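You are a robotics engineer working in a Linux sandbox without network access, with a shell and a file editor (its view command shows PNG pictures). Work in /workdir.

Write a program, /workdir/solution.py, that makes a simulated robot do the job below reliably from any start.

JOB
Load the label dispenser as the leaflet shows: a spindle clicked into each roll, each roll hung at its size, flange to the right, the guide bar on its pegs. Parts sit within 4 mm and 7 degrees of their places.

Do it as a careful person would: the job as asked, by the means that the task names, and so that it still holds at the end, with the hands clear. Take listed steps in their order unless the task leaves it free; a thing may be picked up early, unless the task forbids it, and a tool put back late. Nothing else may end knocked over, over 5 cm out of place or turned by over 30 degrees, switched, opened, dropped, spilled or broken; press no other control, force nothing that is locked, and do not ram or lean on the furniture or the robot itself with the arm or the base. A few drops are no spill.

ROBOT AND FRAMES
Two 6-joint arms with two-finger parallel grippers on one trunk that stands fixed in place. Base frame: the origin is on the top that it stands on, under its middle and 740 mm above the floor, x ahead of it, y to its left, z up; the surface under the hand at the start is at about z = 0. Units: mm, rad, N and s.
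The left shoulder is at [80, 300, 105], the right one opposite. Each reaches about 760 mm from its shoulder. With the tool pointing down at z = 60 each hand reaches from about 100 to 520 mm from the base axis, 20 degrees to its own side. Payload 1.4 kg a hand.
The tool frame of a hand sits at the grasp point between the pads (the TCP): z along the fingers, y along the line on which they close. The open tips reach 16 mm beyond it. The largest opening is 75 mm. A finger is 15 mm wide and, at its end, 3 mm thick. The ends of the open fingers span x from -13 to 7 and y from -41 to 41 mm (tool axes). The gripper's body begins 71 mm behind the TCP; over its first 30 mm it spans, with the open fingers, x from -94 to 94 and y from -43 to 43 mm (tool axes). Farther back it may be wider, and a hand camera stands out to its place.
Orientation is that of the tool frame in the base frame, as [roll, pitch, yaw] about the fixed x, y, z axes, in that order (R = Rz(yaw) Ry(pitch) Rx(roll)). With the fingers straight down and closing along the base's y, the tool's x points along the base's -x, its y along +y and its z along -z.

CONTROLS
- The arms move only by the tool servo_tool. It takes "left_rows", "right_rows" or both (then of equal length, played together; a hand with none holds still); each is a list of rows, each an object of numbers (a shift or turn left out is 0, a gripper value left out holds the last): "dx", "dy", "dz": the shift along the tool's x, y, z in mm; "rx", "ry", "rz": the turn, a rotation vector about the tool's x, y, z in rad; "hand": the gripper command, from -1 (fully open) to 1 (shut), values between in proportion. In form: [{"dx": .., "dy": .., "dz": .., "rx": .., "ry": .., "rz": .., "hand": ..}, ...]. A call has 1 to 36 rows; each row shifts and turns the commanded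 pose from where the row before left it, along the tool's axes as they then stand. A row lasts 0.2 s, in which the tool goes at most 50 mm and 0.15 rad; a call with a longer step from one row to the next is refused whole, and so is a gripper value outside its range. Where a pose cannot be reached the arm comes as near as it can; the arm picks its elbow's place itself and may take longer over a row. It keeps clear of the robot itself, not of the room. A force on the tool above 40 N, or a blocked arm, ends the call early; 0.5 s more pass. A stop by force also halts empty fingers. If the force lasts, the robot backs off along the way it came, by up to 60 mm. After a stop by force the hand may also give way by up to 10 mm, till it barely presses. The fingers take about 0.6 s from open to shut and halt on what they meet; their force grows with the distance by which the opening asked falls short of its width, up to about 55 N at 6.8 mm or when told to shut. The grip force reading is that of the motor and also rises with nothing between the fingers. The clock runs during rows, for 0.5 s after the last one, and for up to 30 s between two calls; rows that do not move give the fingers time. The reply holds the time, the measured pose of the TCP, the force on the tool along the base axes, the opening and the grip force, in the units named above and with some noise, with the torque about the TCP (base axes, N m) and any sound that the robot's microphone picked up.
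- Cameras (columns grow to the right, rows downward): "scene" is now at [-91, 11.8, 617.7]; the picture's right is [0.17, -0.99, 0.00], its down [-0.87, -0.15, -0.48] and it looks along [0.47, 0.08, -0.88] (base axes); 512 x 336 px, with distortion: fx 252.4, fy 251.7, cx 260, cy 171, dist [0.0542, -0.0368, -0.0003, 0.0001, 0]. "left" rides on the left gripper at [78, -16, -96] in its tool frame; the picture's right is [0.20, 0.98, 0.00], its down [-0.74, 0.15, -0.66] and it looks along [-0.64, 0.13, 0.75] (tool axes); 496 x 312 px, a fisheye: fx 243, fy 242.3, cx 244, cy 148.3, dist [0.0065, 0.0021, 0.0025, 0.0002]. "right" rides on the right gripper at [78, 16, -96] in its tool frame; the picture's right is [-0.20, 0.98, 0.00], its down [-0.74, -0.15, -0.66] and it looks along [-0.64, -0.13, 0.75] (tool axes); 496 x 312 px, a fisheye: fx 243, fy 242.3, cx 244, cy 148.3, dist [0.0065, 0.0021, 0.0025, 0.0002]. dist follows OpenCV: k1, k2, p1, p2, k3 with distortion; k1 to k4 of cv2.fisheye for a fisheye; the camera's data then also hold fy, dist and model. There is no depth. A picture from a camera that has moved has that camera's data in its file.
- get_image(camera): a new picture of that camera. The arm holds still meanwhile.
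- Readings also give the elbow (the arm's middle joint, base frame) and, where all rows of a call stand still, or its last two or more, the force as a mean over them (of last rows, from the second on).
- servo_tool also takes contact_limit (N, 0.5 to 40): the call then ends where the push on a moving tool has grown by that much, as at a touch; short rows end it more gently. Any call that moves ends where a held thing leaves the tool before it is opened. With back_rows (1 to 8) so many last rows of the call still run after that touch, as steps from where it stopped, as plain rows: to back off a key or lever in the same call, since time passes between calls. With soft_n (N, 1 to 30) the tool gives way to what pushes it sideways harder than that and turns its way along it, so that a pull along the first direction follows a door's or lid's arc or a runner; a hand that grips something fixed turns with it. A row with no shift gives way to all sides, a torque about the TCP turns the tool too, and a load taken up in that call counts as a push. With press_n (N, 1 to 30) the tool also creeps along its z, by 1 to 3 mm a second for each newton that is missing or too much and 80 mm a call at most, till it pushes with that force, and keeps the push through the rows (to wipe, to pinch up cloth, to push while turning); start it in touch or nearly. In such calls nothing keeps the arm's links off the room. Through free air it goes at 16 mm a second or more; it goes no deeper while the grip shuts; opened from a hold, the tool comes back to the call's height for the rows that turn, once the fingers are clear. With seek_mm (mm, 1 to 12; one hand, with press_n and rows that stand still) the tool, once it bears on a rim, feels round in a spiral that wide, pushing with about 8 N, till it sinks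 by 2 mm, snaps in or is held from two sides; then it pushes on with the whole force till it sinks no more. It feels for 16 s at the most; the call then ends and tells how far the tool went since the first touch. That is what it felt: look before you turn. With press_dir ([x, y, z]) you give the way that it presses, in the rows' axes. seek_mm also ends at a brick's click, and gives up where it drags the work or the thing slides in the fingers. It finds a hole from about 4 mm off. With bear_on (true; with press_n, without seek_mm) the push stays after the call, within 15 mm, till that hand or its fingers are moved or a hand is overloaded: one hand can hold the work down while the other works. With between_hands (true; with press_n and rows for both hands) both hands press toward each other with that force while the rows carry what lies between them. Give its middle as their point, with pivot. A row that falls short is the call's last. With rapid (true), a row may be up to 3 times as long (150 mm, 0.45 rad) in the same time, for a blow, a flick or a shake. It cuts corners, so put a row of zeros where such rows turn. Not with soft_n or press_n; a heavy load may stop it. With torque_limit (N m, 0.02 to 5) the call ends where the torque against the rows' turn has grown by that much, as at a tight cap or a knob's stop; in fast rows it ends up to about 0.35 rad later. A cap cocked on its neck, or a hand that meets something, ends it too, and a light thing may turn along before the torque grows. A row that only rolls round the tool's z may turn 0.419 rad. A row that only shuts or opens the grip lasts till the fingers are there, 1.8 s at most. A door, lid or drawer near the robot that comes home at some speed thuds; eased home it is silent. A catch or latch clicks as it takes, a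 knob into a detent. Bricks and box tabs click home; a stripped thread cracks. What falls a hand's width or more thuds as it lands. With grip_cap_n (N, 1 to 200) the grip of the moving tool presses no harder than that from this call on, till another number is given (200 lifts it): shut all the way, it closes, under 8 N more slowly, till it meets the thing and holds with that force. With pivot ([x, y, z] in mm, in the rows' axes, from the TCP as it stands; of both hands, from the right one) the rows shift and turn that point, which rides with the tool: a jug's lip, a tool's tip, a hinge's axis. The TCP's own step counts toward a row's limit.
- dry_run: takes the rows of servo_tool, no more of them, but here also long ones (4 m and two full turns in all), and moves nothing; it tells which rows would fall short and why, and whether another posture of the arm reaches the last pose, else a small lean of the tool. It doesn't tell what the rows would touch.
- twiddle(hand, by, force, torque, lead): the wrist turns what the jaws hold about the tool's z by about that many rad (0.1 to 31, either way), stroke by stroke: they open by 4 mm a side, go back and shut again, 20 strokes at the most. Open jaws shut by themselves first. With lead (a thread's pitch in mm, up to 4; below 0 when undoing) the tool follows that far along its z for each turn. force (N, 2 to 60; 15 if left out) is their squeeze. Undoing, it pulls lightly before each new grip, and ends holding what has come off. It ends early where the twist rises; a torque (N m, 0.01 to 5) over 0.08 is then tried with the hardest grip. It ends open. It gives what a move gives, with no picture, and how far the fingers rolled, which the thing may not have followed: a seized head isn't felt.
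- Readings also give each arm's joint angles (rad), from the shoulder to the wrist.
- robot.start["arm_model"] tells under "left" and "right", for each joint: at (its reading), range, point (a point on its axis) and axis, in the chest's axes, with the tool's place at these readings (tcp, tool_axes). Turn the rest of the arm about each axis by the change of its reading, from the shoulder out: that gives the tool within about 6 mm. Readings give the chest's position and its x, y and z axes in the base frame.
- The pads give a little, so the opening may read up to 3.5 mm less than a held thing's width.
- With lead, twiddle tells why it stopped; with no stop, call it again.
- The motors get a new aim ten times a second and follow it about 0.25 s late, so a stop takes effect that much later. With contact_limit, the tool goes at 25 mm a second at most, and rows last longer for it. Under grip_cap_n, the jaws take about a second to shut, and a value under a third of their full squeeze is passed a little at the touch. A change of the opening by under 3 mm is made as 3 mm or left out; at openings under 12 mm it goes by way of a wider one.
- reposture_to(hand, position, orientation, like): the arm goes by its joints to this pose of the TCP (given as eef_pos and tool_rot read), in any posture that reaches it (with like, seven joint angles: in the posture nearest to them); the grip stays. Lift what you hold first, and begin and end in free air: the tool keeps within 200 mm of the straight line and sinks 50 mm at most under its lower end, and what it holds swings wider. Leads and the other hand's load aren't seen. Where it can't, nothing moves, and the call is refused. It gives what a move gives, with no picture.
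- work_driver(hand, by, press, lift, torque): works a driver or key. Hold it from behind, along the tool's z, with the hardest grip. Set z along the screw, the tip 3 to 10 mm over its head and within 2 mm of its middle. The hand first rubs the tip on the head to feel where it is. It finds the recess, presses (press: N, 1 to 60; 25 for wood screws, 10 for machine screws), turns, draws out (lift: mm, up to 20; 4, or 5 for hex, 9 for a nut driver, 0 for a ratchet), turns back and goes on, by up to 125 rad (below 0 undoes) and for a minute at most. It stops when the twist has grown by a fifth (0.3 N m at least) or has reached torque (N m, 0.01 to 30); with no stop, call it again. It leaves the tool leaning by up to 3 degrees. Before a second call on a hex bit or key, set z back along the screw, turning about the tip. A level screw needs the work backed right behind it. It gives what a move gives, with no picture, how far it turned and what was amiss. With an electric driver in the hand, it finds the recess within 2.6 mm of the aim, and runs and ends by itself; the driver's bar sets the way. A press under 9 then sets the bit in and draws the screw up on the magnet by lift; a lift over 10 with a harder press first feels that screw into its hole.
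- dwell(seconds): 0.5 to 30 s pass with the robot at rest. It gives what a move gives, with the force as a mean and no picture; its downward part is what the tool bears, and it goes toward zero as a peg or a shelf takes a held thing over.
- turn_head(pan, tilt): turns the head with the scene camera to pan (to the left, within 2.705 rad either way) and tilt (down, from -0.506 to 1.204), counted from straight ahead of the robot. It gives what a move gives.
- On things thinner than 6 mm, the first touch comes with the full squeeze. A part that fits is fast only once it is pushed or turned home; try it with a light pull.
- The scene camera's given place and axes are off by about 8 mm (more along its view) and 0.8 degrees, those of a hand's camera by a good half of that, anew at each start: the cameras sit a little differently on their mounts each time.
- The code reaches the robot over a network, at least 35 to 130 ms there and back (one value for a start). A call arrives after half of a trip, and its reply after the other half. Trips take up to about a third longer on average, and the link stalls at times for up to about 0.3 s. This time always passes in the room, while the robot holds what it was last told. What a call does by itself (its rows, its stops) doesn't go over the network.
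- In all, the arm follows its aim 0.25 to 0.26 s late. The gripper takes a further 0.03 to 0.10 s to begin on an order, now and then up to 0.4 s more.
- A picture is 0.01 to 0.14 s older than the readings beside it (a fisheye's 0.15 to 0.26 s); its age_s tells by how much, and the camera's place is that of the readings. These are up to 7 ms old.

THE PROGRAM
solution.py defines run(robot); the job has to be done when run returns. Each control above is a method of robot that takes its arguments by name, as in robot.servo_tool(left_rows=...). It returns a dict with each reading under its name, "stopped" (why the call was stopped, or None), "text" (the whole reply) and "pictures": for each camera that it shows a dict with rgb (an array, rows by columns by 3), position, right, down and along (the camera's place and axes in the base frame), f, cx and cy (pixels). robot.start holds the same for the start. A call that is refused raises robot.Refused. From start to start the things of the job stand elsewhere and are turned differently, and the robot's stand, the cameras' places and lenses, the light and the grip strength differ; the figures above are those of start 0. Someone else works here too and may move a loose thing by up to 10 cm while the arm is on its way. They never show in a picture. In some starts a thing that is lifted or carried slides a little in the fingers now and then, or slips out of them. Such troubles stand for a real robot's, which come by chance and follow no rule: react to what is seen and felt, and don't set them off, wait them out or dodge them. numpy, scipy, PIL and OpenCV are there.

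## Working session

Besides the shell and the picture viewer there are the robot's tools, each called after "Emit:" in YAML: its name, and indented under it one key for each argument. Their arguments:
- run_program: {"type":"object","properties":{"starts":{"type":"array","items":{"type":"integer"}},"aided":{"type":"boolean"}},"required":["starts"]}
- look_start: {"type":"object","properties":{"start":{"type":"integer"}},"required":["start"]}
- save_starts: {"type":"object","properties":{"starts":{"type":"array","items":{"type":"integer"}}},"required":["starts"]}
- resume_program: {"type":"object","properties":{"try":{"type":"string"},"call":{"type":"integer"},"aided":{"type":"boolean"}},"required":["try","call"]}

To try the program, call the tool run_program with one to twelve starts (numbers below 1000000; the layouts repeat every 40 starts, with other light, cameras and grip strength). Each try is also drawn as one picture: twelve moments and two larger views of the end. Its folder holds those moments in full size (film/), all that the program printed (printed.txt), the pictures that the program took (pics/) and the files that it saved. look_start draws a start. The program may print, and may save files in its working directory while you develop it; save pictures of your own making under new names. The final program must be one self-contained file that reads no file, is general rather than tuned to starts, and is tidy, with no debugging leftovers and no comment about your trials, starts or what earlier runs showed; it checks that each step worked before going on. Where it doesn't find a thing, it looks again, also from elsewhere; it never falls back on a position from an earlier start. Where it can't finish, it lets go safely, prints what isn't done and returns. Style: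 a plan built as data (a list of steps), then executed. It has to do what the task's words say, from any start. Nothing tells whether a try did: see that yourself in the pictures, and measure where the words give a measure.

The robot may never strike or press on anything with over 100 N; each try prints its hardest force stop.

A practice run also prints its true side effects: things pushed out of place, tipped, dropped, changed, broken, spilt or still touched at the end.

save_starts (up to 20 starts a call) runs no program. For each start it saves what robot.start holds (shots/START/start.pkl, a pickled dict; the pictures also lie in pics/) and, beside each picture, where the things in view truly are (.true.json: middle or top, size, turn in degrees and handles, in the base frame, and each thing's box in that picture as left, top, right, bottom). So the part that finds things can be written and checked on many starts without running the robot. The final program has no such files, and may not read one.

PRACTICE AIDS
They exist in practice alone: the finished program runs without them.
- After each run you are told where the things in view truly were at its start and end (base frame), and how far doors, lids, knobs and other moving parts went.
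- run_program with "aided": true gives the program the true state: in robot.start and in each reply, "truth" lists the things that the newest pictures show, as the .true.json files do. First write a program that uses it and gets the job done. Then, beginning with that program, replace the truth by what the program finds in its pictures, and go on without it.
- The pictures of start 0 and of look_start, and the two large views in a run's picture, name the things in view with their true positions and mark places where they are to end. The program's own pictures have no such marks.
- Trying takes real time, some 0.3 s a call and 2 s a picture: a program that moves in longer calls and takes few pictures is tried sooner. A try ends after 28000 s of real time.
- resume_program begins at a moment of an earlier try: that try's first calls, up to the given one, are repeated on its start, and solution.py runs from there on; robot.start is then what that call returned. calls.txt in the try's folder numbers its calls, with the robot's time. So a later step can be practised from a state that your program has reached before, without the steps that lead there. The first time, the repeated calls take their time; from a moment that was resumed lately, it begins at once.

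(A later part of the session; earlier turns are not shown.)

```bash
cd /workdir; cat src/c_things.py src/d_arm.py src/e_motion.py
```

```text
# ---------------------------------------------------------------- the things of the job

ROLL_RADIUS, ROLL_HALF = 28.0, 10.0
SEATED = 1.5            # how far a clicked spindle's middle lies from its roll's, toward the flange
SLOT_PITCH, SLOT_HEIGHT, PEG = 72.0, 51.5, np.array([108.0, -40.0, 12.5])
HOLE_PITCH, BLOCK_HEIGHT = 80.0, 18.0


def spindle_solids(z=0.0, p=(5.8, 11.3, 8.3, 11.3, -7.6, 8.0, -10.0, 5.8)):
    rs, f1, f0, rb, b1, rc, b0, rl = p
    return [Drum(r0, z0 + z, r1, z1 + z, "orange") for r0, z0, r1, z1 in (
        (rs, f1, rs, 25.5), (20, f0, 20, f1), (rl, -25.5, rl, b0), (rb, b1, rb, f0), (rc, b0, rb, b1))]


def roll_shape(colour, loaded=False, p=(28, 14, 12)):
    ro, rc, rb = p
    rings = [circle(0, 0, z, r) for z in (-ROLL_HALF, ROLL_HALF) for r in (rc, rb)]
    core = Drum(rc, -ROLL_HALF - 0.1, rc, ROLL_HALF + 0.1, "card")
    return Shape([Drum(ro, -ROLL_HALF, ro, ROLL_HALF, colour)] + spindle_solids(SEATED)[:3 * loaded], rings, [core])


def block_shape(half, hole):
    xs, ys, places = (-115, 115), (-half, half), (-HOLE_PITCH, 0, HOLE_PITCH)
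    return Shape([box(xs, ys, (0, BLOCK_HEIGHT), "pine")],
                 [rectangle(xs, ys, z, 6) for z in (0, BLOCK_HEIGHT)] + [circle(x, 0, BLOCK_HEIGHT, hole) for x in places],
                 [Drum(hole, 1, hole, BLOCK_HEIGHT + 0.1, "hole", x) for x in places])


def bar_shape(p=(118, 7, 6, 3, 108)):
    l, w, h, r, x0 = p
    xs, ys = (-l, l), (-w, w)
    return Shape([box(xs, ys, (-h, h), "red")],
                 [rectangle(xs, ys, z) for z in (-h, h)] + [circle(x, 0, z, r) for x in (-x0, x0) for z in (-h, h)]
                 + [line((x, y, -h), (x, y, h)) for x in xs for y in ys])


def dispenser_shape(p=(10.5, 13.5, 5, 28, 16, 6.4, 45.6, 57.5, 9.2, 20, -70, -50.6, 7.5, 12.5, 2.5, 34, 63, -40, 108)):
    """Origin under the middle slot; x runs from M to XL, y from the labels to the back."""
    plate, gi, th, wb, wt, sw, sz, cz, cw, lw, ly0, ly1, cr, ch, pr, ph, top, py, px = p
    half = [(wb, plate), (wt, top), (cw, top), (sw, cz), (sw, sz)]
    profile = half + [(-y, z) for y, z in half[::-1]]
    solids, marks = [box((-125, 125), (-70, 45), (0, plate), "grey")], []
    edges = [rectangle((-125, 125), (-70, 45), z, 6) for z in (0, plate)]
    for slot, colour in zip((-SLOT_PITCH, 0, SLOT_PITCH), ("white", "black", "blue")):
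        edges.append(rectangle((slot - lw, slot + lw), (ly0, ly1), plate))
        marks.append(box((slot - lw, slot + lw), (ly0, ly1), (1, plate + 0.1), colour))
        for side in (-1, 1):
            xs = slot + side * gi, slot + side * (gi + th)
            edges += [chain([(x, y, z) for y, z in profile], 4) for x in xs]
            edges += [line((xs[0], y, z), (xs[1], y, z), 5) for y, z in profile[1:-1]]
            solids += [Solid([(x, s * y, z) for x in xs for y, z in half + [(sw, plate)]], "grey") for s in (-1, 1)]
            solids.append(box(xs, (-8, 8), (plate, sz), "grey"))
    for x in (-px, px):
        solids += [Drum(cr, plate, cr, ch, "grey", x, py), Drum(pr, ch, pr, ph, "grey", x, py)]
    return Shape(solids, edges, marks)


SPINDLE = Shape(spindle_solids())
ROLLS = {colour: roll_shape(colour) for colour in ("white", "black", "blue")}
LOADED = {colour: roll_shape(colour, True) for colour in ROLLS}
LOADING_BLOCK, SPINDLE_BLOCK = block_shape(33, 10), block_shape(22, 7)
BAR, DISPENSER = bar_shape(), dispenser_shape()
CONE, DISH = Shape([Drum(17.5, -21, 14, 21, "white")]), Shape([Drum(29, -5.5, 29, 5.5, "grey")])


class Thing:
    """T is its pose, None while that is unknown; near tells whether a hand's camera has confirmed it."""

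    def __init__(self, name, shape, T=None):
        self.name, self.shape, self.T, self.near = name, shape, T, False

    def solids(self):
        return [] if self.T is None else [solid.moved(self.T) for solid in self.shape.solids]


def aligned(shape, T, like):
    """Of the poses in which the shape looks as at T, the one nearest to like."""
    if shape is BAR:
        return T if T[:3, 0] @ like[:3, 0] > 0 else T @ turn(np.pi * EZ)
    flipped = shape in ROLLS.values() and T[:3, 2] @ like[:3, 2] < -0.2
    return frame(T[:3, 3], -T[:3, 2] if flipped else T[:3, 2], like[:3, 1]) if shape.drums == shape.solids else T


def differs(A, B, mm, degrees):
    return apart(A, B) > mm or norm(turn_of(inv(A) @ B)) > degrees * DEG


# ---------------------------------------------------------------- an arm: joints and body

LIMITS = np.array([[-2.58, 3.01], [-1.535, 2.059], [0.5, 3.054], [-1.535, 1.535], [0.035, 3.106], [-2.059, 2.059]])
UPPER_ARM, FOREARM, WRIST, TOOL = 264.0, (245.0, 60.0), 74.0, (166.3, 44.0)
BASES = {"left": np.array([60.0, 300.0, 105.0]), "right": np.array([60.0, -300.0, 105.0])}
MIRROR = {"left": -1, "right": 1}
TOOL_ON_ROLL = shift(TOOL[0], 0, -TOOL[1]) @ turn(np.pi / 2 * EY)
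OPEN = 75.0


def links(side, q):
    """The frames of base, upper arm, forearm, wrist and tool."""
    s = MIRROR[side]
    base = pose(None, BASES[side]) @ turn(s * q[0] * EZ)
    upper = base @ shift(20) @ turn(q[1] * EY)
    fore = upper @ shift(0, 0, UPPER_ARM) @ turn((q[2] - np.pi / 2) * EY)
    wrist = fore @ shift(FOREARM[0], 0, FOREARM[1]) @ turn(q[3] * EY) @ shift(WRIST)
    tool = wrist @ turn(s * (np.pi / 2 - q[4]) * EZ) @ turn(s * q[5] * EX) @ TOOL_ON_ROLL
    return np.array([base, upper, fore, wrist, tool])


def joints(side, T):
    """The joint angles for a tool pose, or for many at once; nan where it is too far."""
    s, R = MIRROR[side], T[..., :3, :3]
    w = T[..., :3, 3] - TOOL[1] * R[..., 0] - TOOL[0] * R[..., 2] - BASES[side]
    yaw = np.arctan2(w[..., 1], w[..., 0])
    c, n = np.cos(yaw)[..., None], np.sin(yaw)[..., None]
    ahead, across = c * R[..., 0, :] + n * R[..., 1, :], c * R[..., 1, :] - n * R[..., 0, :]
    pitch = np.arctan2(-R[..., 2, 2], ahead[..., 2])
    u, v = np.hypot(w[..., 0], w[..., 1]) - 20 - WRIST * np.cos(pitch), w[..., 2] + WRIST * np.sin(pitch)
    a, b, d = UPPER_ARM, np.hypot(*FOREARM), np.hypot(u, v)
    with np.errstate(invalid="ignore"):
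        shoulder = np.arctan2(u, v) - np.arccos((a * a + d * d - b * b) / (2 * a * d))
        elbow = np.pi - np.arccos((a * a + b * b - d * d) / (2 * a * b)) + np.arctan2(FOREARM[1], FOREARM[0])
    wrist = (pitch - shoulder - elbow + 1.5 * np.pi) % (2 * np.pi) - np.pi
    return np.stack([s * yaw, shoulder, elbow, wrist, np.pi / 2 - s * np.arcsin(np.clip(across[..., 2], -1, 1)),
                     s * np.arctan2(across[..., 0], across[..., 1])], -1)


class Limb:
    """A solid that moves with one of an arm's frames, with points on its skin and the room that it needs."""

    def __init__(self, link, solid, step, room):
        self.link, self.solid, self.room, self.points = link, solid, room, solid.skin(step)
        self.centre = (solid.corners.min(0) + solid.corners.max(0)) / 2
        self.radius = np.linalg.norm(solid.corners - self.centre, axis=1).max()


def finger(side):
    """One finger's three pieces, with its pad at y = 0. A section: z, the far edge's x, pad's set-back, back."""
    sections = (16, -5, 0, 3), (-8, -22, 0, 8), (-35, -47, 1, 20), (-50, -80, 2, 28), (-71, -80, 2, 31)
    return [Limb(4, Solid([(x, side * y, z) for z, far, *ys in part for x in (far, 7) for y in ys]), step, room)
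            for part, step, room in ((sections[:2], 2.5, 0), (sections[1:3], 4, 1), (sections[2:], 7, 3))]


FINGERS = {side: finger(side) for side in (-1, 1)}
HANDS = {side: [Limb(4, box((-94, 8), (-43, 43), (-102, -60)), 9, 4),
                Limb(4, box((8, 66), (-20, 20), (-112, -92)), 9, 4),
                Limb(4, box((62, 96), (16 * s - 16, 16 * s + 16), (-114, -80)), 7, 4),
                Limb(4, Drum(30, -195, 30, -102, x=-44), 14, 5)] for side, s in MIRROR.items()}
ARM = [Limb(0, Drum(52, -105, 52, 35), 30, 8), Limb(1, box((-36, 36), (-46, 46), (25, 300)), 25, 8),
       Limb(2, box((-35, 60), (-46, 46), (-35, 92)), 25, 8), Limb(2, box((40, 275), (-36, 36), (28, 92)), 22, 8),
       Limb(3, box((-74, 32), (-34, 34), (-30, 78)), 16, 6)]


def hand_limbs(side, T, width, load=()):
    """The limbs of a hand at the tool pose T, each with its frame; load holds limbs with frames in the tool's."""
    return ([(limb, T) for limb in HANDS[side]] + [(limb, T @ at) for limb, at in load]
            + [(limb, T @ shift(0, s * width / 2)) for s in (-1, 1) for limb in FINGERS[s]])


def solids_of(limbs):
    return [limb.solid.moved(T) for limb, T in limbs]


class Room:
    """Solids that limbs have to keep clear of."""

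    def __init__(self, solids):
        self.solids = list(solids)
        self.planes = np.vstack([s.planes for s in self.solids])
        self.starts = np.cumsum([0] + [len(s.planes) for s in self.solids[:-1]])

    def clearance(self, limbs, most=20.0, least=0.0):
        """The narrowest gap, up to most; the search ends once it is under least."""
        centres = np.array([T[:3, :3] @ limb.centre + T[:3, 3] for limb, T in limbs])
        bounds = np.maximum.reduceat(centres @ self.planes[:, :3].T + self.planes[:, 3], self.starts, axis=1)
        bounds -= np.array([limb.radius + limb.room for limb, _ in limbs])[:, None]
        near, placed = np.argwhere(bounds < most), {}
        for i, j in near[np.argsort(bounds[tuple(near.T)])]:
            if bounds[i, j] >= most or most < least:
                break
            limb, T = limbs[i]
            if i not in placed:
                placed[i] = apply(T, limb.points)
            most = min(most, self.solids[j].distance(placed[i]).min() - limb.room)
        return most


# ---------------------------------------------------------------- moving an arm

HOME = np.array([0, -0.55, 1.75, 0.1, np.pi / 2, 0])
FRICTION = np.array([0.2, 0.3, 0.28, 0.2, 0.25, 0.2]) * DEG     # how far a joint trails its aim
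EFFORT = np.array([1, 1, 1, 0.6, 0.5, 0.4])                    # how much each joint's way counts
ROW_KEYS = ("dx", "dy", "dz", "rx", "ry", "rz")


class Grip:
    """A way to hold a thing: its pose in the tool's frame, its width there, and how much this way is disliked."""

    def __init__(self, T, width, cost=0.0):
        self.T, self.width, self.cost = T, width, cost
        self.opening = min(OPEN, width + 16)


class Arm:
    """One arm: what it reads, what it was told, how it errs and what it holds."""

    def __init__(self, robot, side):
        self.robot, self.side = robot, side
        self.read(robot.start)
        self.first, self.aim, self.way = self.q, self.q, np.zeros(6)
        self.offsets, self.footing = np.zeros(6), np.eye(4)     # how the joints and the base differ from the readings
        self.mount = inv(self.T) @ camera_pose(robot.start["pictures"][side])
        self.load = self.grip = None            # the thing held, and how

    def read(self, reply):
        R = Rotation.from_euler("xyz", reply[self.side + "_tool_rot"]).as_matrix()
        self.q = joints(self.side, pose(R, reply[self.side + "_eef_pos"]))
        self.width, self.force = reply[self.side + "_width"], np.array(reply[self.side + "_force"])

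    def frames(self, q):
        return self.footing @ links(self.side, q + self.offsets)

    @property
    def T(self):
        return self.frames(self.q)[4]

    def solve(self, T):
        return joints(self.side, inv(self.footing) @ T) - self.offsets

    def leeway(self, q):
        """How far the joint nearest to its limit is from it."""
        room = np.minimum(q - LIMITS[:, 0] + np.minimum(self.offsets, 0), LIMITS[:, 1] - q - np.maximum(self.offsets, 0))
        return np.nan_to_num(room.min(-1), nan=-1.0)

    def burden(self):
        return carried(self.load.shape, self.grip.T) if self.load else ()

    def solids(self, q=None, width=None):
        frames = self.frames(self.q if q is None else q)
        return solids_of(hand_limbs(self.side, frames[4], self.width if width is None else width)
                         + [(limb, frames[limb.link]) for limb in ARM])

    def clearance(self, q, room, width, load=(), most=20.0, least=0.0):
        """The narrowest gap between this arm at q and the room or its own base and upper arm."""
        frames = self.frames(q)
        hand = hand_limbs(self.side, frames[4], width, load)
        most = room.clearance(hand + [(limb, frames[limb.link]) for limb in ARM[1:]], most, least)
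        if most >= least and norm((frames[4][:3, 3] - BASES[self.side])[:2]) < 260:
            most = Room(solids_of([(limb, frames[limb.link]) for limb in ARM[:2]])).clearance(hand, most, least)
        return most

    def rows(self, aim, pace):
        """Rows from the present aim straight through joint space, pace mm each, eased at both ends."""
        A, B = links(self.side, self.aim)[4], links(self.side, aim)[4]
        length = max(apart(A, B), 330 * norm(turn_of(inv(A) @ B)), 480 * np.abs(aim - self.aim).max())
        for n in itertools.count(int(length / pace) + 1):
            speeds = np.minimum(np.minimum(np.arange(1, n + 1), np.arange(n, 0, -1)), 2)
            poses = [A] + [links(self.side, self.aim + (aim - self.aim) * f)[4] for f in speeds.cumsum() / speeds.sum()]
            steps = np.array([gap(inv(P) @ Q, np.eye(4)) for P, Q in zip(poses, poses[1:])])
            if (np.linalg.norm(steps.reshape(-1, 2, 3), axis=2) < (pace, 0.145)).all():
                self.aim = aim
                return [dict(zip(ROW_KEYS, step)) for step in steps.tolist()]

    def send(self, rows, **options):
        """Plays the rows; gives why they were stopped, if they were."""
        for first in range(0, len(rows), 36):
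            reply = self.robot.servo_tool(**{self.side + "_rows": rows[first:first + 36]}, **options)
            self.read(reply)
            self.heard = reply["text"]
            if reply["stopped"]:
                self.aim, self.way = self.q, np.zeros(6)
                return reply["stopped"]

    def move(self, postures, pace=45.0, **options):
        """Through these postures, each aimed at so far beyond as the joints will trail."""
        rows, at = [], self.q
        for q in postures:
            way = np.where(np.abs(q - at) > 0.06 * DEG, np.sign(q - at), self.way)
            lead = FRICTION * (way - self.way) * np.where(np.abs(q - at) > FRICTION, 1, 0.5)
            far = np.abs(q - at).max() > 0.15
            rows += self.rows(q + FRICTION * way if far else self.aim + q - at + lead, pace) + [{}]
            self.way, at = way, q
        stopped = self.send(rows, **options)
        if stopped:
            raise Trouble(f"the {self.side} arm was stopped: {stopped}")

    def straight(self, T):
        """Postures along the straight line from here to the tool pose T."""
        step = gap(T, self.T)
        n = int(max(norm(step[:3]) / 35, norm(step[3:]) / 0.2)) + 1
        postures = [self.solve(nudge(self.T, step * (k + 1) / n)) for k in range(n)]
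        if self.leeway(np.array(postures)).min() < -0.02:
            raise Trouble(f"the {self.side} arm does not reach")
        return postures

    def glide(self, T, within=None, pace=14.0):
        """Straight to T; corrects until the readings are within so many mm across, and thrice that in height."""
        for _ in range(7):
            self.move(self.straight(T), pace)
            miss = gap(T, self.T)
            if within is None or norm(miss * (1, 1, 1 / 3, 40, 40, 40)) < within:
                break
        return norm(miss[:3])

    def open_to(self, width):
        if abs(self.width - width) > 2:
            self.send([{"hand": float(np.clip(1 - 2 * width / OPEN, -1, 1))}, {}])

    def holds(self, grip):
        return grip.width - 5 < self.width < grip.width + 3


@lru_cache(maxsize=None)
def limbs_of(shape):
    return [Limb(4, solid, 4, 0) for solid in shape.solids]


def carried(shape, grip):
    return [(limb, grip) for limb in limbs_of(shape)]


def route(arm, goal, room, margin):
    """Postures from here to the goal that keep the margin, or near both ends as much as these do."""
    width, load, ends = max(arm.width, 0), arm.burden(), (arm.q, goal)
    gaps = [arm.clearance(q, room, width, load, margin, -99) - 1.5 for q in ends]

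    def free(a, b):
        n = int(np.abs(a - b).max() / 0.03) + 2
        for f in sorted(range(1, n + 1), key=lambda k: -(k & -k)):
            q = a + (b - a) * f / n
            need = min(margin, *(g + 70 * np.abs(q - end).max() for g, end in zip(gaps, ends)))
            if arm.clearance(q, room, width, load, need + 0.1, need) < need:
                return False
        return True

    if free(*ends):
        return [goal]
    chance = np.random.default_rng(0)
    vias = [arm.solve(shift(0, 0, up) @ arm.frames(q)[4] @ shift(0, 0, -back))
            for q in (*ends, (arm.q + goal) / 2) for up in (0, 40, 90, 160) for back in (0, 50)]
    vias += [chance.dirichlet((1, 1, 1)) @ np.array([*ends, HOME]) + chance.normal(0, 0.25, 6) for _ in range(70)]
    vias = [q for q in vias + [HOME] if arm.leeway(q) > 0.03]

    def length(postures):
        return np.linalg.norm(np.diff([arm.q, *postures, goal], axis=0) * EFFORT, axis=1).sum()

    first, last = [], []
    for q in sorted(vias, key=lambda via: length([via])):
        begins, finishes = free(arm.q, q), free(q, goal)
        if begins and finishes:
            return [q, goal]
        first, last = first + [q] * begins, last + [q] * finishes
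    for a, b in sorted(itertools.product(first, last), key=length)[:200]:
        if free(a, b):
            return [a, b, goal]
    raise Trouble(f"the {arm.side} arm has no free way")
```

```bash
cd /workdir; cat src/f_find.py src/g_cell.py
```

```text
# ---------------------------------------------------------------- finding things in a picture

CELL = 4.0
GROUND = np.moveaxis(np.mgrid[-60:760:CELL, -700:760:CELL, 0:1][..., 0], 0, -1)
LEAFLET_LEAN, LEAFLET_HEIGHT = 0.5, 275.0
POST = Drum(50, 0, 40, 560)
STAND = [box((-250, 56), (-56, 56), (0, 32)), box((18, 102), (196, 404), (0, 8)), box((18, 102), (-404, -196), (0, 8))]
DESK = box((-900, 1200), (-1200, 1200), (-100, 0))
Sighting = namedtuple("Sighting", "score T")


def fences(view):
    """Solids for what bounds the desk: the leaning leaflets, the back wall and the wall on the left."""
    wood = ndimage.binary_opening((sample(view.like("desk"), view.pixels(GROUND)) > 0) & view.shows(GROUND))
    parts = ndimage.label(wood)[0]
    wood = (np.bincount(parts.ravel()) > 1500)[parts] & wood
    xs, ys = GROUND[:, 0, 0], GROUND[0, :, 1]
    foot = ndimage.grey_closing(np.maximum((wood * xs[:, None]).max(0), 400), int(110 / CELL))
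    wall = np.percentile((wood * ys).max(1)[(xs > 220) & (xs < 600)], 70)
    solids = [box((foot.max() + 5, 1200), (-900, 900), (0, 900)), box((-400, 900), (wall, wall + 300), (0, 900))]
    for k in range(0, len(ys) - 6, 6):
        x = foot[k:k + 7].min()
        if x < foot.max() - 40 and ys[k] < wall - 30:
            solids.append(Solid([(x + d, y, z) for y in ys[[k, k + 6]] for d, z in (
                (0, 0), (LEAFLET_LEAN * LEAFLET_HEIGHT, LEAFLET_HEIGHT), (300, LEAFLET_HEIGHT), (300, 0))]))
    return solids


def spots(view, colour, size, count):
    """Places over the desk where the colour stands out in a patch of about this size."""
    level = GROUND + (0, 0, BLOCK_HEIGHT + 4)
    like = np.maximum(sample(view.like(colour), view.pixels(level)), 0) * view.shows(level)
    like = ndimage.gaussian_filter(like, size / CELL / 4) - ndimage.gaussian_filter(like, size / CELL / 2)
    peaks = (like == ndimage.maximum_filter(like, int(size / CELL))) & (like > 0.04)
    return level[peaks][np.argsort(-like[peaks])][:count]


def resting(shape, place, R, level=0.0):
    """The pose at this place in which the shape, turned by R, touches the level."""
    return pose(R, (place[0], place[1], level - (shape.corners @ R[2]).min()))


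def leans(*tilts):
    """Turns that lean z by so many degrees, in so many directions."""
    return [frame((0, 0, 0), heading(a, tilt * DEG))[:3, :3] for tilt, n in tilts for a in around(n)]


def yaws(n, part=1.0):
    return [turn(a * part * EZ)[:3, :3] for a in around(n)]


FLAT = spread((12, 12, 1.2), (0.4, 0.4, 8))
LOOSE = spread((8, 8, 5), 10)


def pin_down(view, shape, T, allowed, level=True):
    """The shape fitted from T on, with a score from 0 to 1."""
    blurs = (3, 2, 1.4, 1, 0.8, 0.7) if apart(T, view.T) < 400 else (1.5, 1, 0.8, 0.7)
    found = fit(view, shape, T, allowed, blurs)
    return Sighting(float(np.sqrt(max(match(view, shape, found.T, 0, level)[1], 0) * found.support)), found.T)


Kind = namedtuple("Kind", "colour size turns allowed least")
KINDS = {
    DISPENSER: Kind("grey", 130, yaws(36), FLAT, 0.5),
    LOADING_BLOCK: Kind("pine", 110, yaws(24, 0.5), FLAT, 0.2),
    SPINDLE_BLOCK: Kind("pine", 110, yaws(24, 0.5), FLAT, 0.2),
    BAR: Kind("red", 120, yaws(36, 0.5), spread((12, 12, 3), (1, 1, 8)), 0.35),
    CONE: Kind("white", 36, yaws(1), FLAT, 0.55),
    DISH: Kind("grey", 56, yaws(1), FLAT, 0.6),
    SPINDLE: Kind("orange", 36, leans((0, 1), (67, 16), (135, 8)), LOOSE, 0.4),
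    **{shape: Kind(colour, 56, leans((0, 1), (20, 6), (36, 10), (62, 10), (90, 12)), LOOSE, 0.45)
       for colour, shape in ROLLS.items()},
    **{shape: Kind(colour, 56, leans((0, 1), (35, 10), (90, 16), (145, 10)), LOOSE, 0.45)
       for colour, shape in LOADED.items()},
}


def find_at(view, shape, place, reach, others):
    """The shape near this place, in whichever way it rests on the desk or on the others (a Room)."""
    kind, guesses = KINDS[shape], []
    for R in kind.turns:
        start = resting(shape, place, R)
        guesses.append(match(view, shape, start, reach))
        if kind.allowed is LOOSE and R[2, 2] > 0.99:
            guesses.append(match(view, shape, shift(0, 0, 2.5 if shape is SPINDLE else BLOCK_HEIGHT) @ start, reach))
    sightings = [Sighting(0.0, start)]
    for _, share, T in sorted(guesses, key=lambda guess: -guess[0]):
        if share > 0.1 and len(sightings) < 5 and credible(shape, T, others):
            sightings.append(pin_down(view, shape, match(view, shape, T, 4)[2], kind.allowed))
    return max(sightings, key=lambda s: s.score)


def credible(shape, T, others):
    """Whether the shape at T lies neither deep in one of the others nor in the air."""
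    if KINDS[shape].allowed is not LOOSE:
        return min(s.distance(np.array([[*T[:2, 3], 4]]))[0] for s in others.solids) > 0
    standing = T[2, 2] > 0.97 and shape not in ROLLS.values()
    limbs = limbs_of(shape)
    room = others.clearance([(limb, T) for limb in (limbs[:2] if standing else limbs)], 25, -99)
    return room > -7 and (room < 8 + 14 * standing or apply(T, shape.corners)[:, 2].min() < 1)


def find(view, shapes, others):
    """A sighting, or None, for each of these shapes; where two claim one place, the surer gets it."""
    claims = [(find_at(view, shape, place, 0.55 * KINDS[shape].size, others), shape) for shape in set(shapes)
              for place in spots(view, KINDS[shape].colour, KINDS[shape].size, 20)]
    found = [None] * len(shapes)
    for new, shape in sorted(claims, key=lambda claim: -claim[0].score):
        vacant = [k for k, old in enumerate(found) if not old and shapes[k] is shape]
        if vacant and new.score > KINDS[shape].least and all(apart(new.T, old.T) > 27 for old in found if old):
            found[vacant[0]] = new
    return found


# ---------------------------------------------------------------- the work cell: what is where

TURNS = Rotation.random(6000, random_state=0).as_matrix()
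SIGHTS = np.random.default_rng(0).uniform((-0.6, -0.5, 0.8), (0.6, -0.15, 1.2), (len(TURNS), 3))
HEAD = (0.0, 1.05)
BASE_SHAPES = (DISPENSER, LOADING_BLOCK, SPINDLE_BLOCK)
INVENTORY = [("dispenser", DISPENSER), ("loading block", LOADING_BLOCK), ("spindle block", SPINDLE_BLOCK),
             ("guide bar", BAR), *((f"{colour} roll", shape) for colour, shape in ROLLS.items()),
             *[("spindle", SPINDLE), ("cone holder", CONE), ("cone dish", DISH)] * 3]
CLUTTER = [box((190, 700), (-700, 700), (0, 55)), box((60, 190), (-190, 190), (0, 55))]    # whatever may lie about


def poses_with(points, at):
    """Tool poses in all orientations, each of which brings its point of the tool's frame to a place."""
    poses = np.tile(np.eye(4), (len(TURNS), 1, 1))
    poses[:, :3, :3], poses[:, :3, 3] = TURNS, at - (TURNS @ points[..., None])[..., 0]
    return poses


class Cell:
    """The two arms, the cameras and all that is known to stand around them."""

    def __init__(self, robot):
        self.robot = robot
        self.arms = {side: Arm(robot, side) for side in BASES}
        self.things, self.fences = [Thing(*entry) for entry in INVENTORY], []
        self.head_error = np.eye(4)
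        self.woods = {camera: wood_tones(picture) for camera, picture in robot.start["pictures"].items()}

    def __getitem__(self, name):
        return next(thing for thing in self.things if thing.name == name)

    def other(self, arm):
        return next(a for a in self.arms.values() if a is not arm)

    def holder(self, thing):
        return next((arm for arm in self.arms.values() if arm.load is thing), None)

    def solids(self, *but):
        """Of the things at rest."""
        return [s for thing in self.things if thing not in but and not self.holder(thing) for s in thing.solids()]

    def room(self, *but, extra=()):
        return Room([DESK, POST, *STAND, *self.fences, *self.solids(*but), *extra])

    def go(self, arm, q, margin=15.0):
        """Takes the arm to a posture, round whatever is in the way."""
        other = self.other(arm)
        extra = other.solids() + solids_of([(limb, other.T @ at) for limb, at in other.burden()])
        arm.move(route(arm, q, self.room(extra=extra + CLUTTER), margin))

    def park(self, arm):
        if not arm.load and np.abs(arm.q - HOME).max() > 0.1:
            self.go(arm, HOME)

    def snap(self, camera):
        picture = self.robot.get_image(camera=camera)["pictures"][camera]
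        self.woods[camera] = np.vstack([self.woods[camera], wood_tones(picture)])
        return Shot(camera, picture, {side: (arm.q, arm.width) for side, arm in self.arms.items()})

    def eye(self, shot):
        if shot.camera == "scene":
            return camera_pose(shot.picture) @ self.head_error
        arm = self.arms[shot.camera]
        return arm.frames(shot.arms[arm.side][0])[4] @ arm.mount

    def view(self, shot):
        """The picture, as far as the robot itself and the fences leave it free."""
        view = View(shot.picture, self.eye(shot), np.median(self.woods[shot.camera], axis=0))
        for side, arm in self.arms.items():
            solids = arm.solids(*shot.arms[side])
            view = view.behind(solids[-len(ARM):], 8).behind(solids[:-len(ARM)], 1 if side == shot.camera else 2)
        return view.behind(STAND, 8).behind(self.fences, 0)

    def look(self, camera):
        return self.view(self.snap(camera))

    def viewpoints(self, arm, target, distance):
        """Postures from which the hand's camera sees the target over the fingers, and how good each view is."""
        rays = unit(SIGHTS * (1, 1, 0) + EZ) @ arm.mount[:3, :3].T
        postures = arm.solve(poses_with(arm.mount[:3, 3] + distance * SIGHTS[:, 2:] * rays, target))
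        slopes = -(TURNS[:, 2] * rays).sum(1)
        good = (arm.leeway(postures) > 0.08) & (slopes > 0.55)
        return postures[good], (slopes - 0.3 * SIGHTS[:, 0] ** 2)[good]

    def peer(self, arm, target, distance, unlike=()):
        """Brings the hand's camera over the target, to another place than the postures in unlike."""
        postures, slopes = self.viewpoints(arm, target, distance)
        cost = np.linalg.norm((postures - arm.q) * EFFORT, axis=1) - 6 * slopes
        for q in unlike:
            cost += 4 * (np.linalg.norm(postures - q, axis=1) < 0.9)
        other = self.other(arm).solids()
        room = self.room(extra=other + CLUTTER)
        for q in postures[np.argsort(cost)]:
            eye = (arm.frames(q)[4] @ arm.mount)[:3, 3]
            if (arm.clearance(q, room, OPEN, arm.burden(), 16, 15) > 15
                    and all(s.entry(eye, (target - eye)[None], 10)[0] > 1 for s in arm.solids(q)[-len(ARM):] + other)):
                return self.go(arm, q)
        raise Trouble(f"the {arm.side} camera cannot be brought over the place")

    def unhidden(self, view, *things):
        """The view of these things, as far as the others leave it free."""
        held = [(limb, arm.T @ at) for arm in self.arms.values() if arm.load not in things for limb, at in arm.burden()]
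        return view.behind(self.solids(*things), -1).behind(solids_of(held), 2)

    def supports(self, *things):
        """What these things may rest on, and cannot lie in."""
        flat = KINDS[things[0].shape].allowed is not LOOSE
        return Room([POST, *STAND, *self.fences,
                     *self.solids(*things, *(t for t in self.things if flat and t.shape not in BASE_SHAPES))])

    def settle(self, thing, T):
        """Notes a new pose; what rests on the thing goes along."""
        old = thing.T
        if old is not None:
            T = aligned(thing.shape, T, old)
        if old is not None and thing.shape in BASE_SHAPES:
            lo, hi = thing.shape.corners[:, :2].min(0), thing.shape.corners[:, :2].max(0)
            T = T @ turn(np.pi * EZ) if thing.shape is not DISPENSER and T[:3, 0] @ old[:3, 0] < 0 else T
            for rider in self.things:
                if rider is not thing and rider.T is not None and rider.T[2, 3] > 15:
                    place = apply(inv(old), rider.T[:3, 3])[:2]
                    if ((lo < place) & (place < hi)).all():
                        rider.T = T @ inv(old) @ rider.T
        level = KINDS[thing.shape].allowed is LOOSE and T[2, 2] > np.cos(5 * DEG)
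        thing.T = frame(T[:3, 3], EZ, T[:3, 1]) if level else T

    def search(self, view, things):
        """Looks for these things all over the view."""
        flat = [[thing] for thing in things if thing.shape in (*BASE_SHAPES, BAR)]
        small = [thing for thing in things if [thing] not in flat]
        for thing in things:
            thing.T, thing.near = None, False
        for group in flat + [small] * bool(small) + [group for group in flat if small]:
            found = find(self.unhidden(view, *group), [thing.shape for thing in group], self.supports(*group))
            for thing, sighting in zip(group, found):
                thing.T = sighting.T if sighting else thing.T
        for thing in small:
            if thing.T is not None:
                self.sight(view, thing)

    def sight(self, view, thing):
        """Measures a resting thing near its known place; tells whether it was made out there."""
        shape, kind, start = thing.shape, KINDS[thing.shape], thing.T
        view = self.unhidden(view, thing)
        if kind.allowed is FLAT:
            start = resting(shape, start[:, 3], frame(start[:3, 3], EZ, start[:3, 1])[:3, :3])
        starts = [start, match(view, shape, start, 14)[2]]
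        best = max((pin_down(view, shape, T, kind.allowed) for T in starts), key=lambda s: s.score)
        if best.score < 0.65 or not thing.near:
            rival = find_at(view, shape, start[:3, 3], 30, self.supports(thing))
            best = rival if rival.score > best.score + 0.05 * thing.near else best
        if best.score > kind.least:
            self.settle(thing, best.T)
            thing.near = apart(view.T, best.T) < 330
        trace("  sight", thing.name, best.score, best.T[:3, 3], round(angle_between(best.T[:3, 2], EZ) / DEG))
        return best.score > kind.least

    def shown(self, view, thing):
        """Which part of the thing the view would show."""
        points = apply(thing.T, thing.shape.outline(apply(inv(thing.T), view.T[:3, 3]))[:, :3])
        return self.unhidden(view, thing).shows(points).mean()

    def vanished(self, view, thing):
        """Whether the view shows the thing's place without it."""
        return self.shown(view, thing) > 0.5 and match(self.unhidden(view, thing), thing.shape, thing.T, 9)[1] < 0.15

    def watch(self, arm, target):
        """Looks with the hand's camera: measures what the hand holds, the target, and what lies around it."""
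        view = self.look(arm.side)
        if arm.load:
            self.measure(view, arm)
        around_target = [thing for thing in self.things if thing.T is not None and not self.holder(thing)
                         and apart(thing.T, target.T) < (220 if thing.shape in BASE_SHAPES else 130)]
        for thing in around_target:
            if thing is target or self.vanished(view, thing):
                if not self.sight(view, thing) and thing is target:
                    thing.near = False
                    raise Trouble(f"the {thing.name} is not where it was")
            elif not thing.near and self.shown(view, thing) > 0.6:
                self.sight(view, thing)
        return view

    def measure(self, view, holder):
        """How the held thing sits between the holder's fingers."""
        shape, start = holder.load.shape, holder.T @ holder.grip.T
        view, allowed = self.unhidden(view, holder.load), spread((4, 2, 4), (2, 8, 2), holder.T)
        starts = [start] + [match(view, shape, start @ turn(tilt * DEG * start[:3, :3].T @ holder.T[:3, 1]), 8, False)[2]
                            for tilt in (0, -12, 12)]
        best = max((pin_down(view, shape, T, allowed, False) for T in starts), key=lambda s: s.score)
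        trace("  in hand", best.score, gap(inv(holder.T) @ aligned(shape, best.T, start), holder.grip.T) * [1, 1, 1, 57, 57, 57])
        if best.score < 0.4:
            raise Trouble(f"the {holder.load.name} does not sit in the {holder.side} hand as it did")
        holder.grip = Grip(inv(holder.T) @ aligned(shape, best.T, start), holder.grip.width)

    def survey(self):
        """Checks all resting things from the head, and searches for those that are gone."""
        for arm in self.arms.values():
            self.park(arm)
        view = self.look("scene")
        gone = [thing for thing in self.things if not self.holder(thing)
                and (thing.T is None or not (self.shown(view, thing) < 0.5 or self.still_there(view, thing)))]
        self.search(view, gone)

    def still_there(self, view, thing):
        old, near = thing.T, thing.near
        seen = self.sight(view, thing)
        if seen and near and apart(old, thing.T) < 9:
            self.settle(thing, old)
            thing.near = True
        return seen

    def inspect(self, thing, unlike=()):
        """Has the nearer hand look at the thing from close by."""
        free = [arm for arm in self.arms.values() if not arm.load] or list(self.arms.values())
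        arm = min(free, key=lambda a: norm(thing.T[:3, 3] - BASES[a.side]))
        self.park(self.other(arm))
        self.peer(arm, thing.T[:3, 3], 260 if thing.shape in (*BASE_SHAPES, BAR) else 200, unlike)
        self.watch(arm, thing)


Shot = namedtuple("Shot", "camera picture arms")
```

```bash
cd /workdir; cat src/h_calib.py src/i_grips.py src/j_skills.py
```

```text
# ---------------------------------------------------------------- learning how arms and cameras err

CALIBRATION_VIEWS = 7
ARM_ERRORS = np.r_[[2 * DEG] * 6, [4] * 3, [0.5 * DEG] * 3, [2.5] * 3, [0.7 * DEG] * 2]     # joints, camera, base
HEAD_ERRORS, PLACE_ERRORS = np.r_[6, 6, 10, [0.8 * DEG] * 3], np.array([50, 50, 0.2])


def catch(view, T, reach):
    """The dispenser's fit where it may be up to reach (mm) and some degrees from T."""
    starts = [nudge(T, np.r_[0, 0, 0, 0, 0, yaw * DEG]) for yaw in ((0, -3, 3, -6, 6, -9, 9) if reach > 20 else (0,))]
    return max((fit(view, DISPENSER, match(view, DISPENSER, start, reach, False)[2], spread(12, 5),
                    (5, 4, 3, 2, 1.4, 1, 0.8, 0.7)) for start in starts), key=lambda f: f.support)


class Calibration:
    """Errors of joints, bases and camera mounts under which all pictures agree on where the dispenser stood."""

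    def __init__(self, cell):
        self.cell, self.records, self.places, self.x = cell, [], [], np.zeros(2 * len(ARM_ERRORS) + 6)
        self.nominal = [(arm, arm.mount, arm.first) for arm in cell.arms.values()]

    def new_place(self):
        T = self.cell["dispenser"].T
        self.places.append(resting(DISPENSER, T[:, 3], frame(T[:3, 3], EZ, T[:3, 1])[:3, :3]))
        self.x = np.r_[self.x, 0, 0, 0]

    def adopt(self, x):
        """Puts these errors into effect, and gives the dispenser's places."""
        *parts, head, shifts = np.split(x, np.cumsum([len(ARM_ERRORS)] * 2 + [6]))
        for (arm, mount, first), part in zip(self.nominal, parts):
            arm.offsets, camera, base = np.split(part * ARM_ERRORS, (6, 12))
            arm.mount, arm.footing = nudge(mount, camera), turn((*base[3:], 0))
            arm.footing[:3, 3] = links(arm.side, first)[4][:3, 3] - arm.frames(first)[4][:3, 3] + base[:3]
        self.cell.head_error = nudge(np.eye(4), head * HEAD_ERRORS)
        return [nudge(T, np.r_[dx, dy, 0, 0, 0, yaw])
                for T, (dx, dy, yaw) in zip(self.places, shifts.reshape(-1, 3) * PLACE_ERRORS)]

    def misses(self, x):
        places = self.adopt(x)
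        misses = [weight @ gap(self.cell.eye(shot) @ seen, places[k]) for shot, k, seen, weight in self.records]
        return np.concatenate([x] + [miss / (1 + miss @ miss / 60) ** 0.25 for miss in misses])

    def solve(self):
        result = least_squares(self.misses, self.x, max_nfev=15)
        self.x = result.x
        self.cell["dispenser"].T = self.adopt(self.x)[-1]
        return result.cost

    def add(self, shot, reach):
        """Takes the picture in if it shows the dispenser, in keeping with the others."""
        view = self.cell.view(shot)
        found = catch(view, self.cell["dispenser"].T, reach)
        trace(shot.camera, found.support, found.seen, gap(found.T, self.cell["dispenser"].T) * [1, 1, 1, 57, 57, 57])
        if found.support < 0.52 or found.seen < 0.45:
            return False
        doubt = np.linalg.inv(found.information) + spread(0.3, 0.1)
        before = self.misses(self.x) @ self.misses(self.x) / 2
        self.records.append((shot, len(self.places) - 1, inv(view.T) @ found.T,
                             np.linalg.cholesky(np.linalg.inv(doubt)).T))
        if self.solve() < before + 40:
            return True
        self.records.pop()
        self.solve()
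        return False

    def tour(self, arm):
        """Has the hand look at the dispenser from postures far apart; tells whether enough pictures were good."""
        cell, good, used = self.cell, 0, []
        room = cell.room(extra=CLUTTER)
        postures, worth = cell.viewpoints(arm, apply(cell["dispenser"].T, (0, -10, 30)), 255)
        merit = worth.copy()
        while good < CALIBRATION_VIEWS and len(used) < good + 3 and merit.max() > 0:
            k, margin = int(np.argmax(merit)), 45 if good < 2 else 25
            merit[k] = 0
            if arm.clearance(postures[k], room, OPEN, (), margin + 1, margin) > margin:
                arm.move(route(arm, postures[k], room, margin))
                good += self.add(cell.snap(arm.side), 60 if good < 4 else 18)
                used.append(postures[k])
                distances = np.linalg.norm((postures[:, None] - used) * (1, 1, 1, 1, 1, 0.6), axis=2).min(1)
                merit = (merit > 0) * distances * worth
        arm.move(route(arm, HOME, room, 25))
        return good >= CALIBRATION_VIEWS

    def overlook(self):
        """Finds the dispenser from the head; tells whether it has been moved."""
        cell, dispenser = self.cell, self.cell["dispenser"]
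        shot, old = cell.snap("scene"), dispenser.T
        cell.search(cell.view(shot), [dispenser])
        if dispenser.T is None:
            dispenser.T = old
            raise Trouble("the dispenser is not to be seen")
        moved = old is None or differs(old, dispenser.T, 6, 2)
        if moved:
            self.new_place()
        self.add(shot, 10)
        return moved


def calibrate(cell):
    calibration = Calibration(cell)
    calibration.overlook()
    for arm in cell.arms.values():
        for _ in range(4):
            kept = list(calibration.records)
            complete = calibration.tour(arm)
            toured = calibration.records[len(kept):]
            if not calibration.overlook() and complete:
                break
            calibration.records = [record for record in calibration.records if all(record is not r for r in toured)]
            calibration.solve()
        else:
            raise Trouble(f"the {arm.side} camera does not make out the dispenser")
    trace(lambda: calibration.x[:34].reshape(2, -1) * ARM_ERRORS * np.where(ARM_ERRORS < 1, 57, 1))
    trace(lambda: np.linalg.norm(calibration.misses(calibration.x)[len(calibration.x):].reshape(-1, 6), axis=1))


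# ---------------------------------------------------------------- ways to hold things and to pass them on

BACK, LIFT = 60.0, 60.0         # from how far a hand closes in; how far it lifts what it takes
PAD, DEEP_PAD = (-0.5, 0, 9), (-3, 0, 2)
SPINS = np.array([turn(a * EZ) for a in around(24)])


def round_grips(shape, holds):
    """Grips from all sides. A hold: the places along the axis, of which the first that leaves the hand off the rest of
    the thing is taken, the width there, the point on the pads, and a cost."""
    room, grips = Room(shape.solids), []
    for (places, width, pad, cost), tilt in itertools.product(holds, range(-180, 180, 15)):
        for z in places:
            T = shift(*pad) @ turn((180 - tilt) * DEG * EY) @ shift(0, 0, -z)
            if room.clearance(hand_limbs("left", inv(T), width + 5), 2, 1.4) > 1.4:
                grips.append(Grip(T, width, cost + 0.15 * (tilt % 90 > 0) + 0.15 * (tilt % 30 > 0)))
                break
    return grips


@lru_cache(maxsize=None)
def grips_of(shape):
    rim = [((0,), 56, DEEP_PAD, 0), ((0,), 56, PAD, 0.3), ((3,), 56, PAD, 0.7)]
    upper, lower = np.arange(19.8, 23.5, 0.8), -np.arange(17.5, 21, 0.8)
    if shape is BAR:
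        return [Grip(shift(-2, 0, 8 + high) @ turn((180 - tilt) * DEG * EY) @ shift(-x), 14, abs(x) / 60 + high / 4)
                for x in (0, -36, 36, -72, 72) for tilt in (0, -15, 15, -30, 30) for high in (4.5, 7)]
    if shape is SPINDLE:
        return round_grips(shape, [(upper, 11.6, PAD, 0), (lower, 11.6, PAD, 0.2), ((-1, -2, -3, -4), 22.6, PAD, 0),
                                   ((9.8,), 40, PAD, 1)])
    if shape in ROLLS.values():
        return round_grips(shape, rim + [((6,), 56, PAD, 1.3), ((-3,), 56, PAD, 0.7)])
    return round_grips(shape, rim + [(upper + SEATED, 11.6, PAD, 0), (lower - SEATED, 11.6, PAD, 0.2)])


def spins_of(shape):
    return SPINS[::12] if shape is BAR else SPINS


Stance = namedtuple("Stance", "cost arm grip T")


def stance(arm, shape, T, grip, room, spins=None):
    """The best tool pose for taking up, or letting go of, a thing at T with this grip; None if there is none."""
    poses = T @ (spins_of(shape) if spins is None else spins) @ inv(grip.T)
    paths = [poses, poses @ shift(0, 0, -25), poses @ shift(0, 0, -BACK), shift(0, 0, 25) @ poses, shift(0, 0, LIFT) @ poses]
    postures = arm.solve(np.array(paths))
    leeways = arm.leeway(postures).min(0)
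    costs = grip.cost + 3 * (1 + poses[:, 2, 2]) + 4 * poses[:, 2, 1] ** 2 + 0.04 / np.maximum(leeways, 1e-3)
    best = None
    for k in sorted(np.flatnonzero(leeways > 0.02), key=lambda k: costs[k]):
        if best and costs[k] + 0.5 > best.cost:
            break
        free = 8.0
        for step, width in enumerate([grip.opening] * 3 + [grip.width] * 2 + [grip.width]):
            if free > 1.2:
                free = arm.clearance(postures[step % 5, k], room, width, (), free, 1.2)
        if free > 1.2 and (not best or costs[k] + 4 / free < best.cost):
            best = Stance(costs[k] + 4 / free, arm, grip, poses[k])
    return best


@lru_cache(maxsize=None)
def handshakes(side, held, taken):
    """Poses of the taker's tool in the giver's frame in which the two hands stay apart, each with its gap."""
    if (held.T[2, :3] @ taken.T[2, :3] > 0.9) or abs(held.T[2, 2] + taken.T[2, 2]) > 1.75:
        return []
    taker = next(s for s in BASES if s != side)
    giver = Room(solids_of(hand_limbs(side, np.eye(4), held.width) + hand_limbs(side, np.eye(4), held.opening)[-6:]))
    found = []
    for between in held.T @ SPINS[::2] @ inv(taken.T):
        free = 12.0 if between[2, 2] < 0.35 else 0
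        for T, width in ((between, taken.width), (between, taken.opening), (between @ shift(0, 0, -30), taken.opening),
                         (shift(0, 0, 20) @ between, taken.width), (shift(0, 0, 45) @ between, taken.width)):
            if free > 3:
                free = giver.clearance(hand_limbs(taker, T, width), free, 3)
        if free > 3:
            found.append((free, between))
    return found


MEETING_PLACES = np.array([(300, 0, 170), (250, 0, 230), (350, 0, 200), (300, 70, 190), (300, -70, 190)])
Meeting = namedtuple("Meeting", "cost giver posture taken between")


class Planner:
    """Finds the fewest passes from hand to hand after which a thing can be put where it is to go."""

    def __init__(self, cell, thing, goal):
        self.cell, self.thing, self.goal, self.room = cell, thing, goal, cell.room(thing)
        self.wide = cell.room(thing, extra=CLUTTER)
        for name in ("ending", "onward", "offers", "meeting"):
            setattr(self, name, lru_cache(maxsize=None)(getattr(self, name)))

    def ending(self, arm, grip):
        """How this grip puts the thing down."""
        return self.goal.suits(grip) and stance(arm, self.thing.shape, self.goal.pose(), grip, self.room) or None

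    def offers(self, arm, grip):
        """Tool poses and postures in which the arm can hold the thing out."""
        poses = np.vstack([poses_with(grip.T[:3, 3], place) for place in MEETING_PLACES])
        poses = poses[arm.leeway(arm.solve(poses)) > 0.12]
        poses = poses[arm.leeway(arm.solve(poses @ shift(0, 0, -BACK))) > 0.05]
        return poses, arm.solve(poses)

    def meeting(self, giver, held, taken):
        taker, options = self.cell.other(giver), []
        for free, between in handshakes(giver.side, held, taken):
            poses, postures = self.offers(giver, held)
            ends, starts = taker.solve(poses @ between), taker.solve(poses @ between @ shift(0, 0, -BACK))
            leeways = np.minimum(np.minimum(taker.leeway(ends), taker.leeway(starts) + 0.05), giver.leeway(postures))
            effort = np.linalg.norm((postures - giver.q) * EFFORT, axis=1) + np.linalg.norm((ends - HOME) * EFFORT, axis=1)
            options += [(taken.cost + 8 / free + 0.1 / leeways[k] + 0.2 * effort[k], postures[k], ends[k], starts[k], between)
                        for k in np.flatnonzero(leeways > 0.1)]
        for cost, posture, end, start, between in sorted(options, key=lambda option: option[0])[:25]:
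            solids, eye = giver.solids(posture, held.width), (taker.frames(start)[4] @ taker.mount)[:3, 3]
            middle = (giver.frames(posture)[4] @ held.T)[:3, 3]
            if (giver.clearance(posture, self.wide, held.opening, (), 16, 15) > 15
                    and all(taker.clearance(q, self.wide, taken.opening, (), 16, 15) > 15 for q in (end, start))
                    and taker.clearance(end, Room(solids[-len(ARM):]), taken.opening, (), 11, 10) > 10
                    and all(s.entry(eye, (middle - eye)[None])[0] > 0.93 for s in solids)):
                return Meeting(cost, giver, posture, taken, between)

    def onward(self, arm, grip, passes):
        """The cost of getting the thing down from this grip with so many passes, and the first step; or None."""
        if not passes:
            return self.ending(arm, grip) and (self.ending(arm, grip).cost, self.ending(arm, grip))
        takers = [(self.onward(self.cell.other(arm), g, passes - 1), g) for g in grips_of(self.thing.shape)
                  if g.cost < 0.5 and handshakes(arm.side, grip, g)]
        best = None
        for rest, taken in sorted((t for t in takers if t[0]), key=lambda t: t[0][0]):
            meeting = not (best and rest[0] + 1 > best[0]) and self.meeting(arm, grip, taken)
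            if meeting and (not best or rest[0] + meeting.cost < best[0]):
                best = rest[0] + meeting.cost, meeting
        return best

    def next_step(self):
        """A stance in which to take the thing up or put it down, or a meeting in which to pass it on."""
        thing, holder = self.thing, self.cell.holder(self.thing)
        takes = [] if holder else [stance(arm, thing.shape, thing.T, grip, self.room) for grip in grips_of(thing.shape)
                                   for arm in self.cell.arms.values() if not arm.load]
        takes = sorted(filter(None, takes), key=lambda take: take.cost)
        for passes in range(4):
            if holder and self.onward(holder, holder.grip, passes):
                return self.onward(holder, holder.grip, passes)[1]
            ways = ((take.cost + rest[0], take) for take in takes for rest in [self.onward(take.arm, take.grip, passes)] if rest)
            ways = list(itertools.islice(ways, 4))
            if ways:
                return min(ways, key=lambda way: way[0])[1]
        raise Trouble(f"no grip serves to move the {thing.name}")


# ---------------------------------------------------------------- taking, passing and putting

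class Goal:
    """Where a thing is to go: a pose on a base. It enters from so far above it, held in a grip that suits."""

    def __init__(self, base, local, entry, suits=lambda grip: True):
        self.base, self.local, self.entry, self.suits = base, local, entry, suits

    def pose(self):
        return self.base.T @ self.local


def hover(cell, arm, T):
    """Brings the tool to T, with the other arm out of the way."""
    cell.park(cell.other(arm))
    if differs(arm.T, T, 8, 4):
        cell.go(arm, arm.solve(T))


def close_in(arm, T, within):
    """From behind T along the fingers to T."""
    arm.glide(T @ shift(0, 0, -26), within, 20)
    arm.glide(T @ shift(0, 0, -10))
    if arm.glide(T, within) > 4:
        raise Trouble(f"something holds the {arm.side} hand back")


def shut(arm, thing, grip):
    arm.send([{"hand": 1}, {}])
    trace("  shut", arm.side, arm.width)
    if not arm.holds(grip):
        arm.open_to(grip.opening)
        raise Trouble(f"the {arm.side} hand missed the {thing.name}")


def let_go(arm):
    width, arm.load = arm.grip.opening, None
    arm.open_to(width)
    arm.glide(arm.T @ shift(0, 0, -BACK), pace=22)


def take(cell, thing, take):
    """Grasps a resting thing; tells whether it lay as planned for."""
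    arm, planned = take.arm, thing.T
    arm.open_to(take.grip.opening)
    hover(cell, arm, take.T @ shift(0, 0, -BACK))
    cell.watch(arm, thing)
    if differs(thing.T, planned, 5, 9):
        return False
    T = thing.T @ inv(planned) @ take.T
    close_in(arm, T, 1.2)
    shut(arm, thing, take.grip)
    T = inv(arm.T) @ thing.T
    arm.load, arm.grip = thing, Grip(aligned(thing.shape, pose(take.grip.T[:3, :3], T[:3, 3] * (1, 0, 1)), T), take.grip.width)
    return True


def lift(cell, arm):
    arm.glide(shift(0, 0, 20) @ arm.T, pace=8)
    arm.glide(shift(0, 0, LIFT - 20) @ arm.T, pace=20)
    cell.measure(cell.look(arm.side), arm)


def pass_on(cell, thing, meeting):
    giver, taker = meeting.giver, cell.other(meeting.giver)
    cell.park(taker)
    cell.go(giver, meeting.posture)
    taker.open_to(meeting.taken.opening)
    planned = giver.T @ meeting.between
    cell.go(taker, taker.solve(planned @ shift(0, 0, -BACK)))
    cell.measure(cell.look(giver.side), giver)
    view, start = cell.unhidden(cell.look(taker.side), thing), giver.T @ giver.grip.T
    seen = max((pin_down(view, thing.shape, T, spread(2.5, 1.5), False)
                for T in (start, match(view, thing.shape, start, 8, False)[2])), key=lambda s: s.score)
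    T = aligned(thing.shape, seen.T, planned @ meeting.taken.T) @ inv(meeting.taken.T)
    trace("  pass", seen.score, gap(seen.T, start) * [1, 1, 1, 57, 57, 57], gap(T, planned) * [1, 1, 1, 57, 57, 57])
    if seen.score < 0.4 or differs(T, planned, 8, 9):
        raise Trouble(f"the {thing.name} is not held out as planned")
    close_in(taker, T, 1.0)
    shut(taker, thing, meeting.taken)
    taker.load, taker.grip = thing, meeting.taken
    let_go(giver)
    cell.measure(cell.look(taker.side), taker)
    cell.park(giver)


def lower(arm, T):
    """Down to T in short steps; gives the height that is left where the thing meets something first."""
    while True:
        left = arm.T[2, 3] - T[2, 3]
        step = min(left, 9)
        arm.glide(shift(0, 0, left - step) @ T, pace=6)
        trace("   lower", gap(arm.T, T)[:3], arm.force)
        if step == left or arm.T[2, 3] - T[2, 3] > left - 0.45 * step:
            return arm.T[2, 3] - T[2, 3]


def put(cell, thing, goal, ending):
    """Sets the held thing down at its goal, still in the grip; tells whether all stood as planned for."""
    arm = ending.arm
    hover(cell, arm, shift(0, 0, LIFT) @ ending.T)
    cell.watch(arm, goal.base)
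    T = aligned(thing.shape, goal.pose(), arm.T @ arm.grip.T) @ inv(arm.grip.T)
    if differs(T, ending.T, 5, 5):
        return False
    arm.glide(shift(0, 0, goal.entry) @ T, 0.7)
    left = lower(arm, shift(0, 0, -1) @ T)
    if left > 5:
        arm.glide(shift(0, 0, LIFT) @ T)
        raise Trouble(f"the {thing.name} stops {left:.0f} mm above its place")
    thing.T = aligned(thing.shape, goal.pose(), arm.T @ arm.grip.T)
    return True


def bring(cell, thing, goal):
    """Gets the thing to its goal, from wherever it is; gives the arm that holds it there."""
    for _ in range(14):
        for needed in (goal.base, thing):
            if not needed.near and not cell.holder(needed):
                cell.inspect(needed)
        step = Planner(cell, thing, goal).next_step()
        trace(thing.name, lambda: say(cell, thing, step))
        if isinstance(step, Meeting):
            pass_on(cell, thing, step)
        elif not cell.holder(thing):
            if take(cell, thing, step):
                lift(cell, step.arm)
        elif put(cell, thing, goal, step):
            return step.arm
    raise Trouble(f"the {thing.name} does not stay as it is seen")
```

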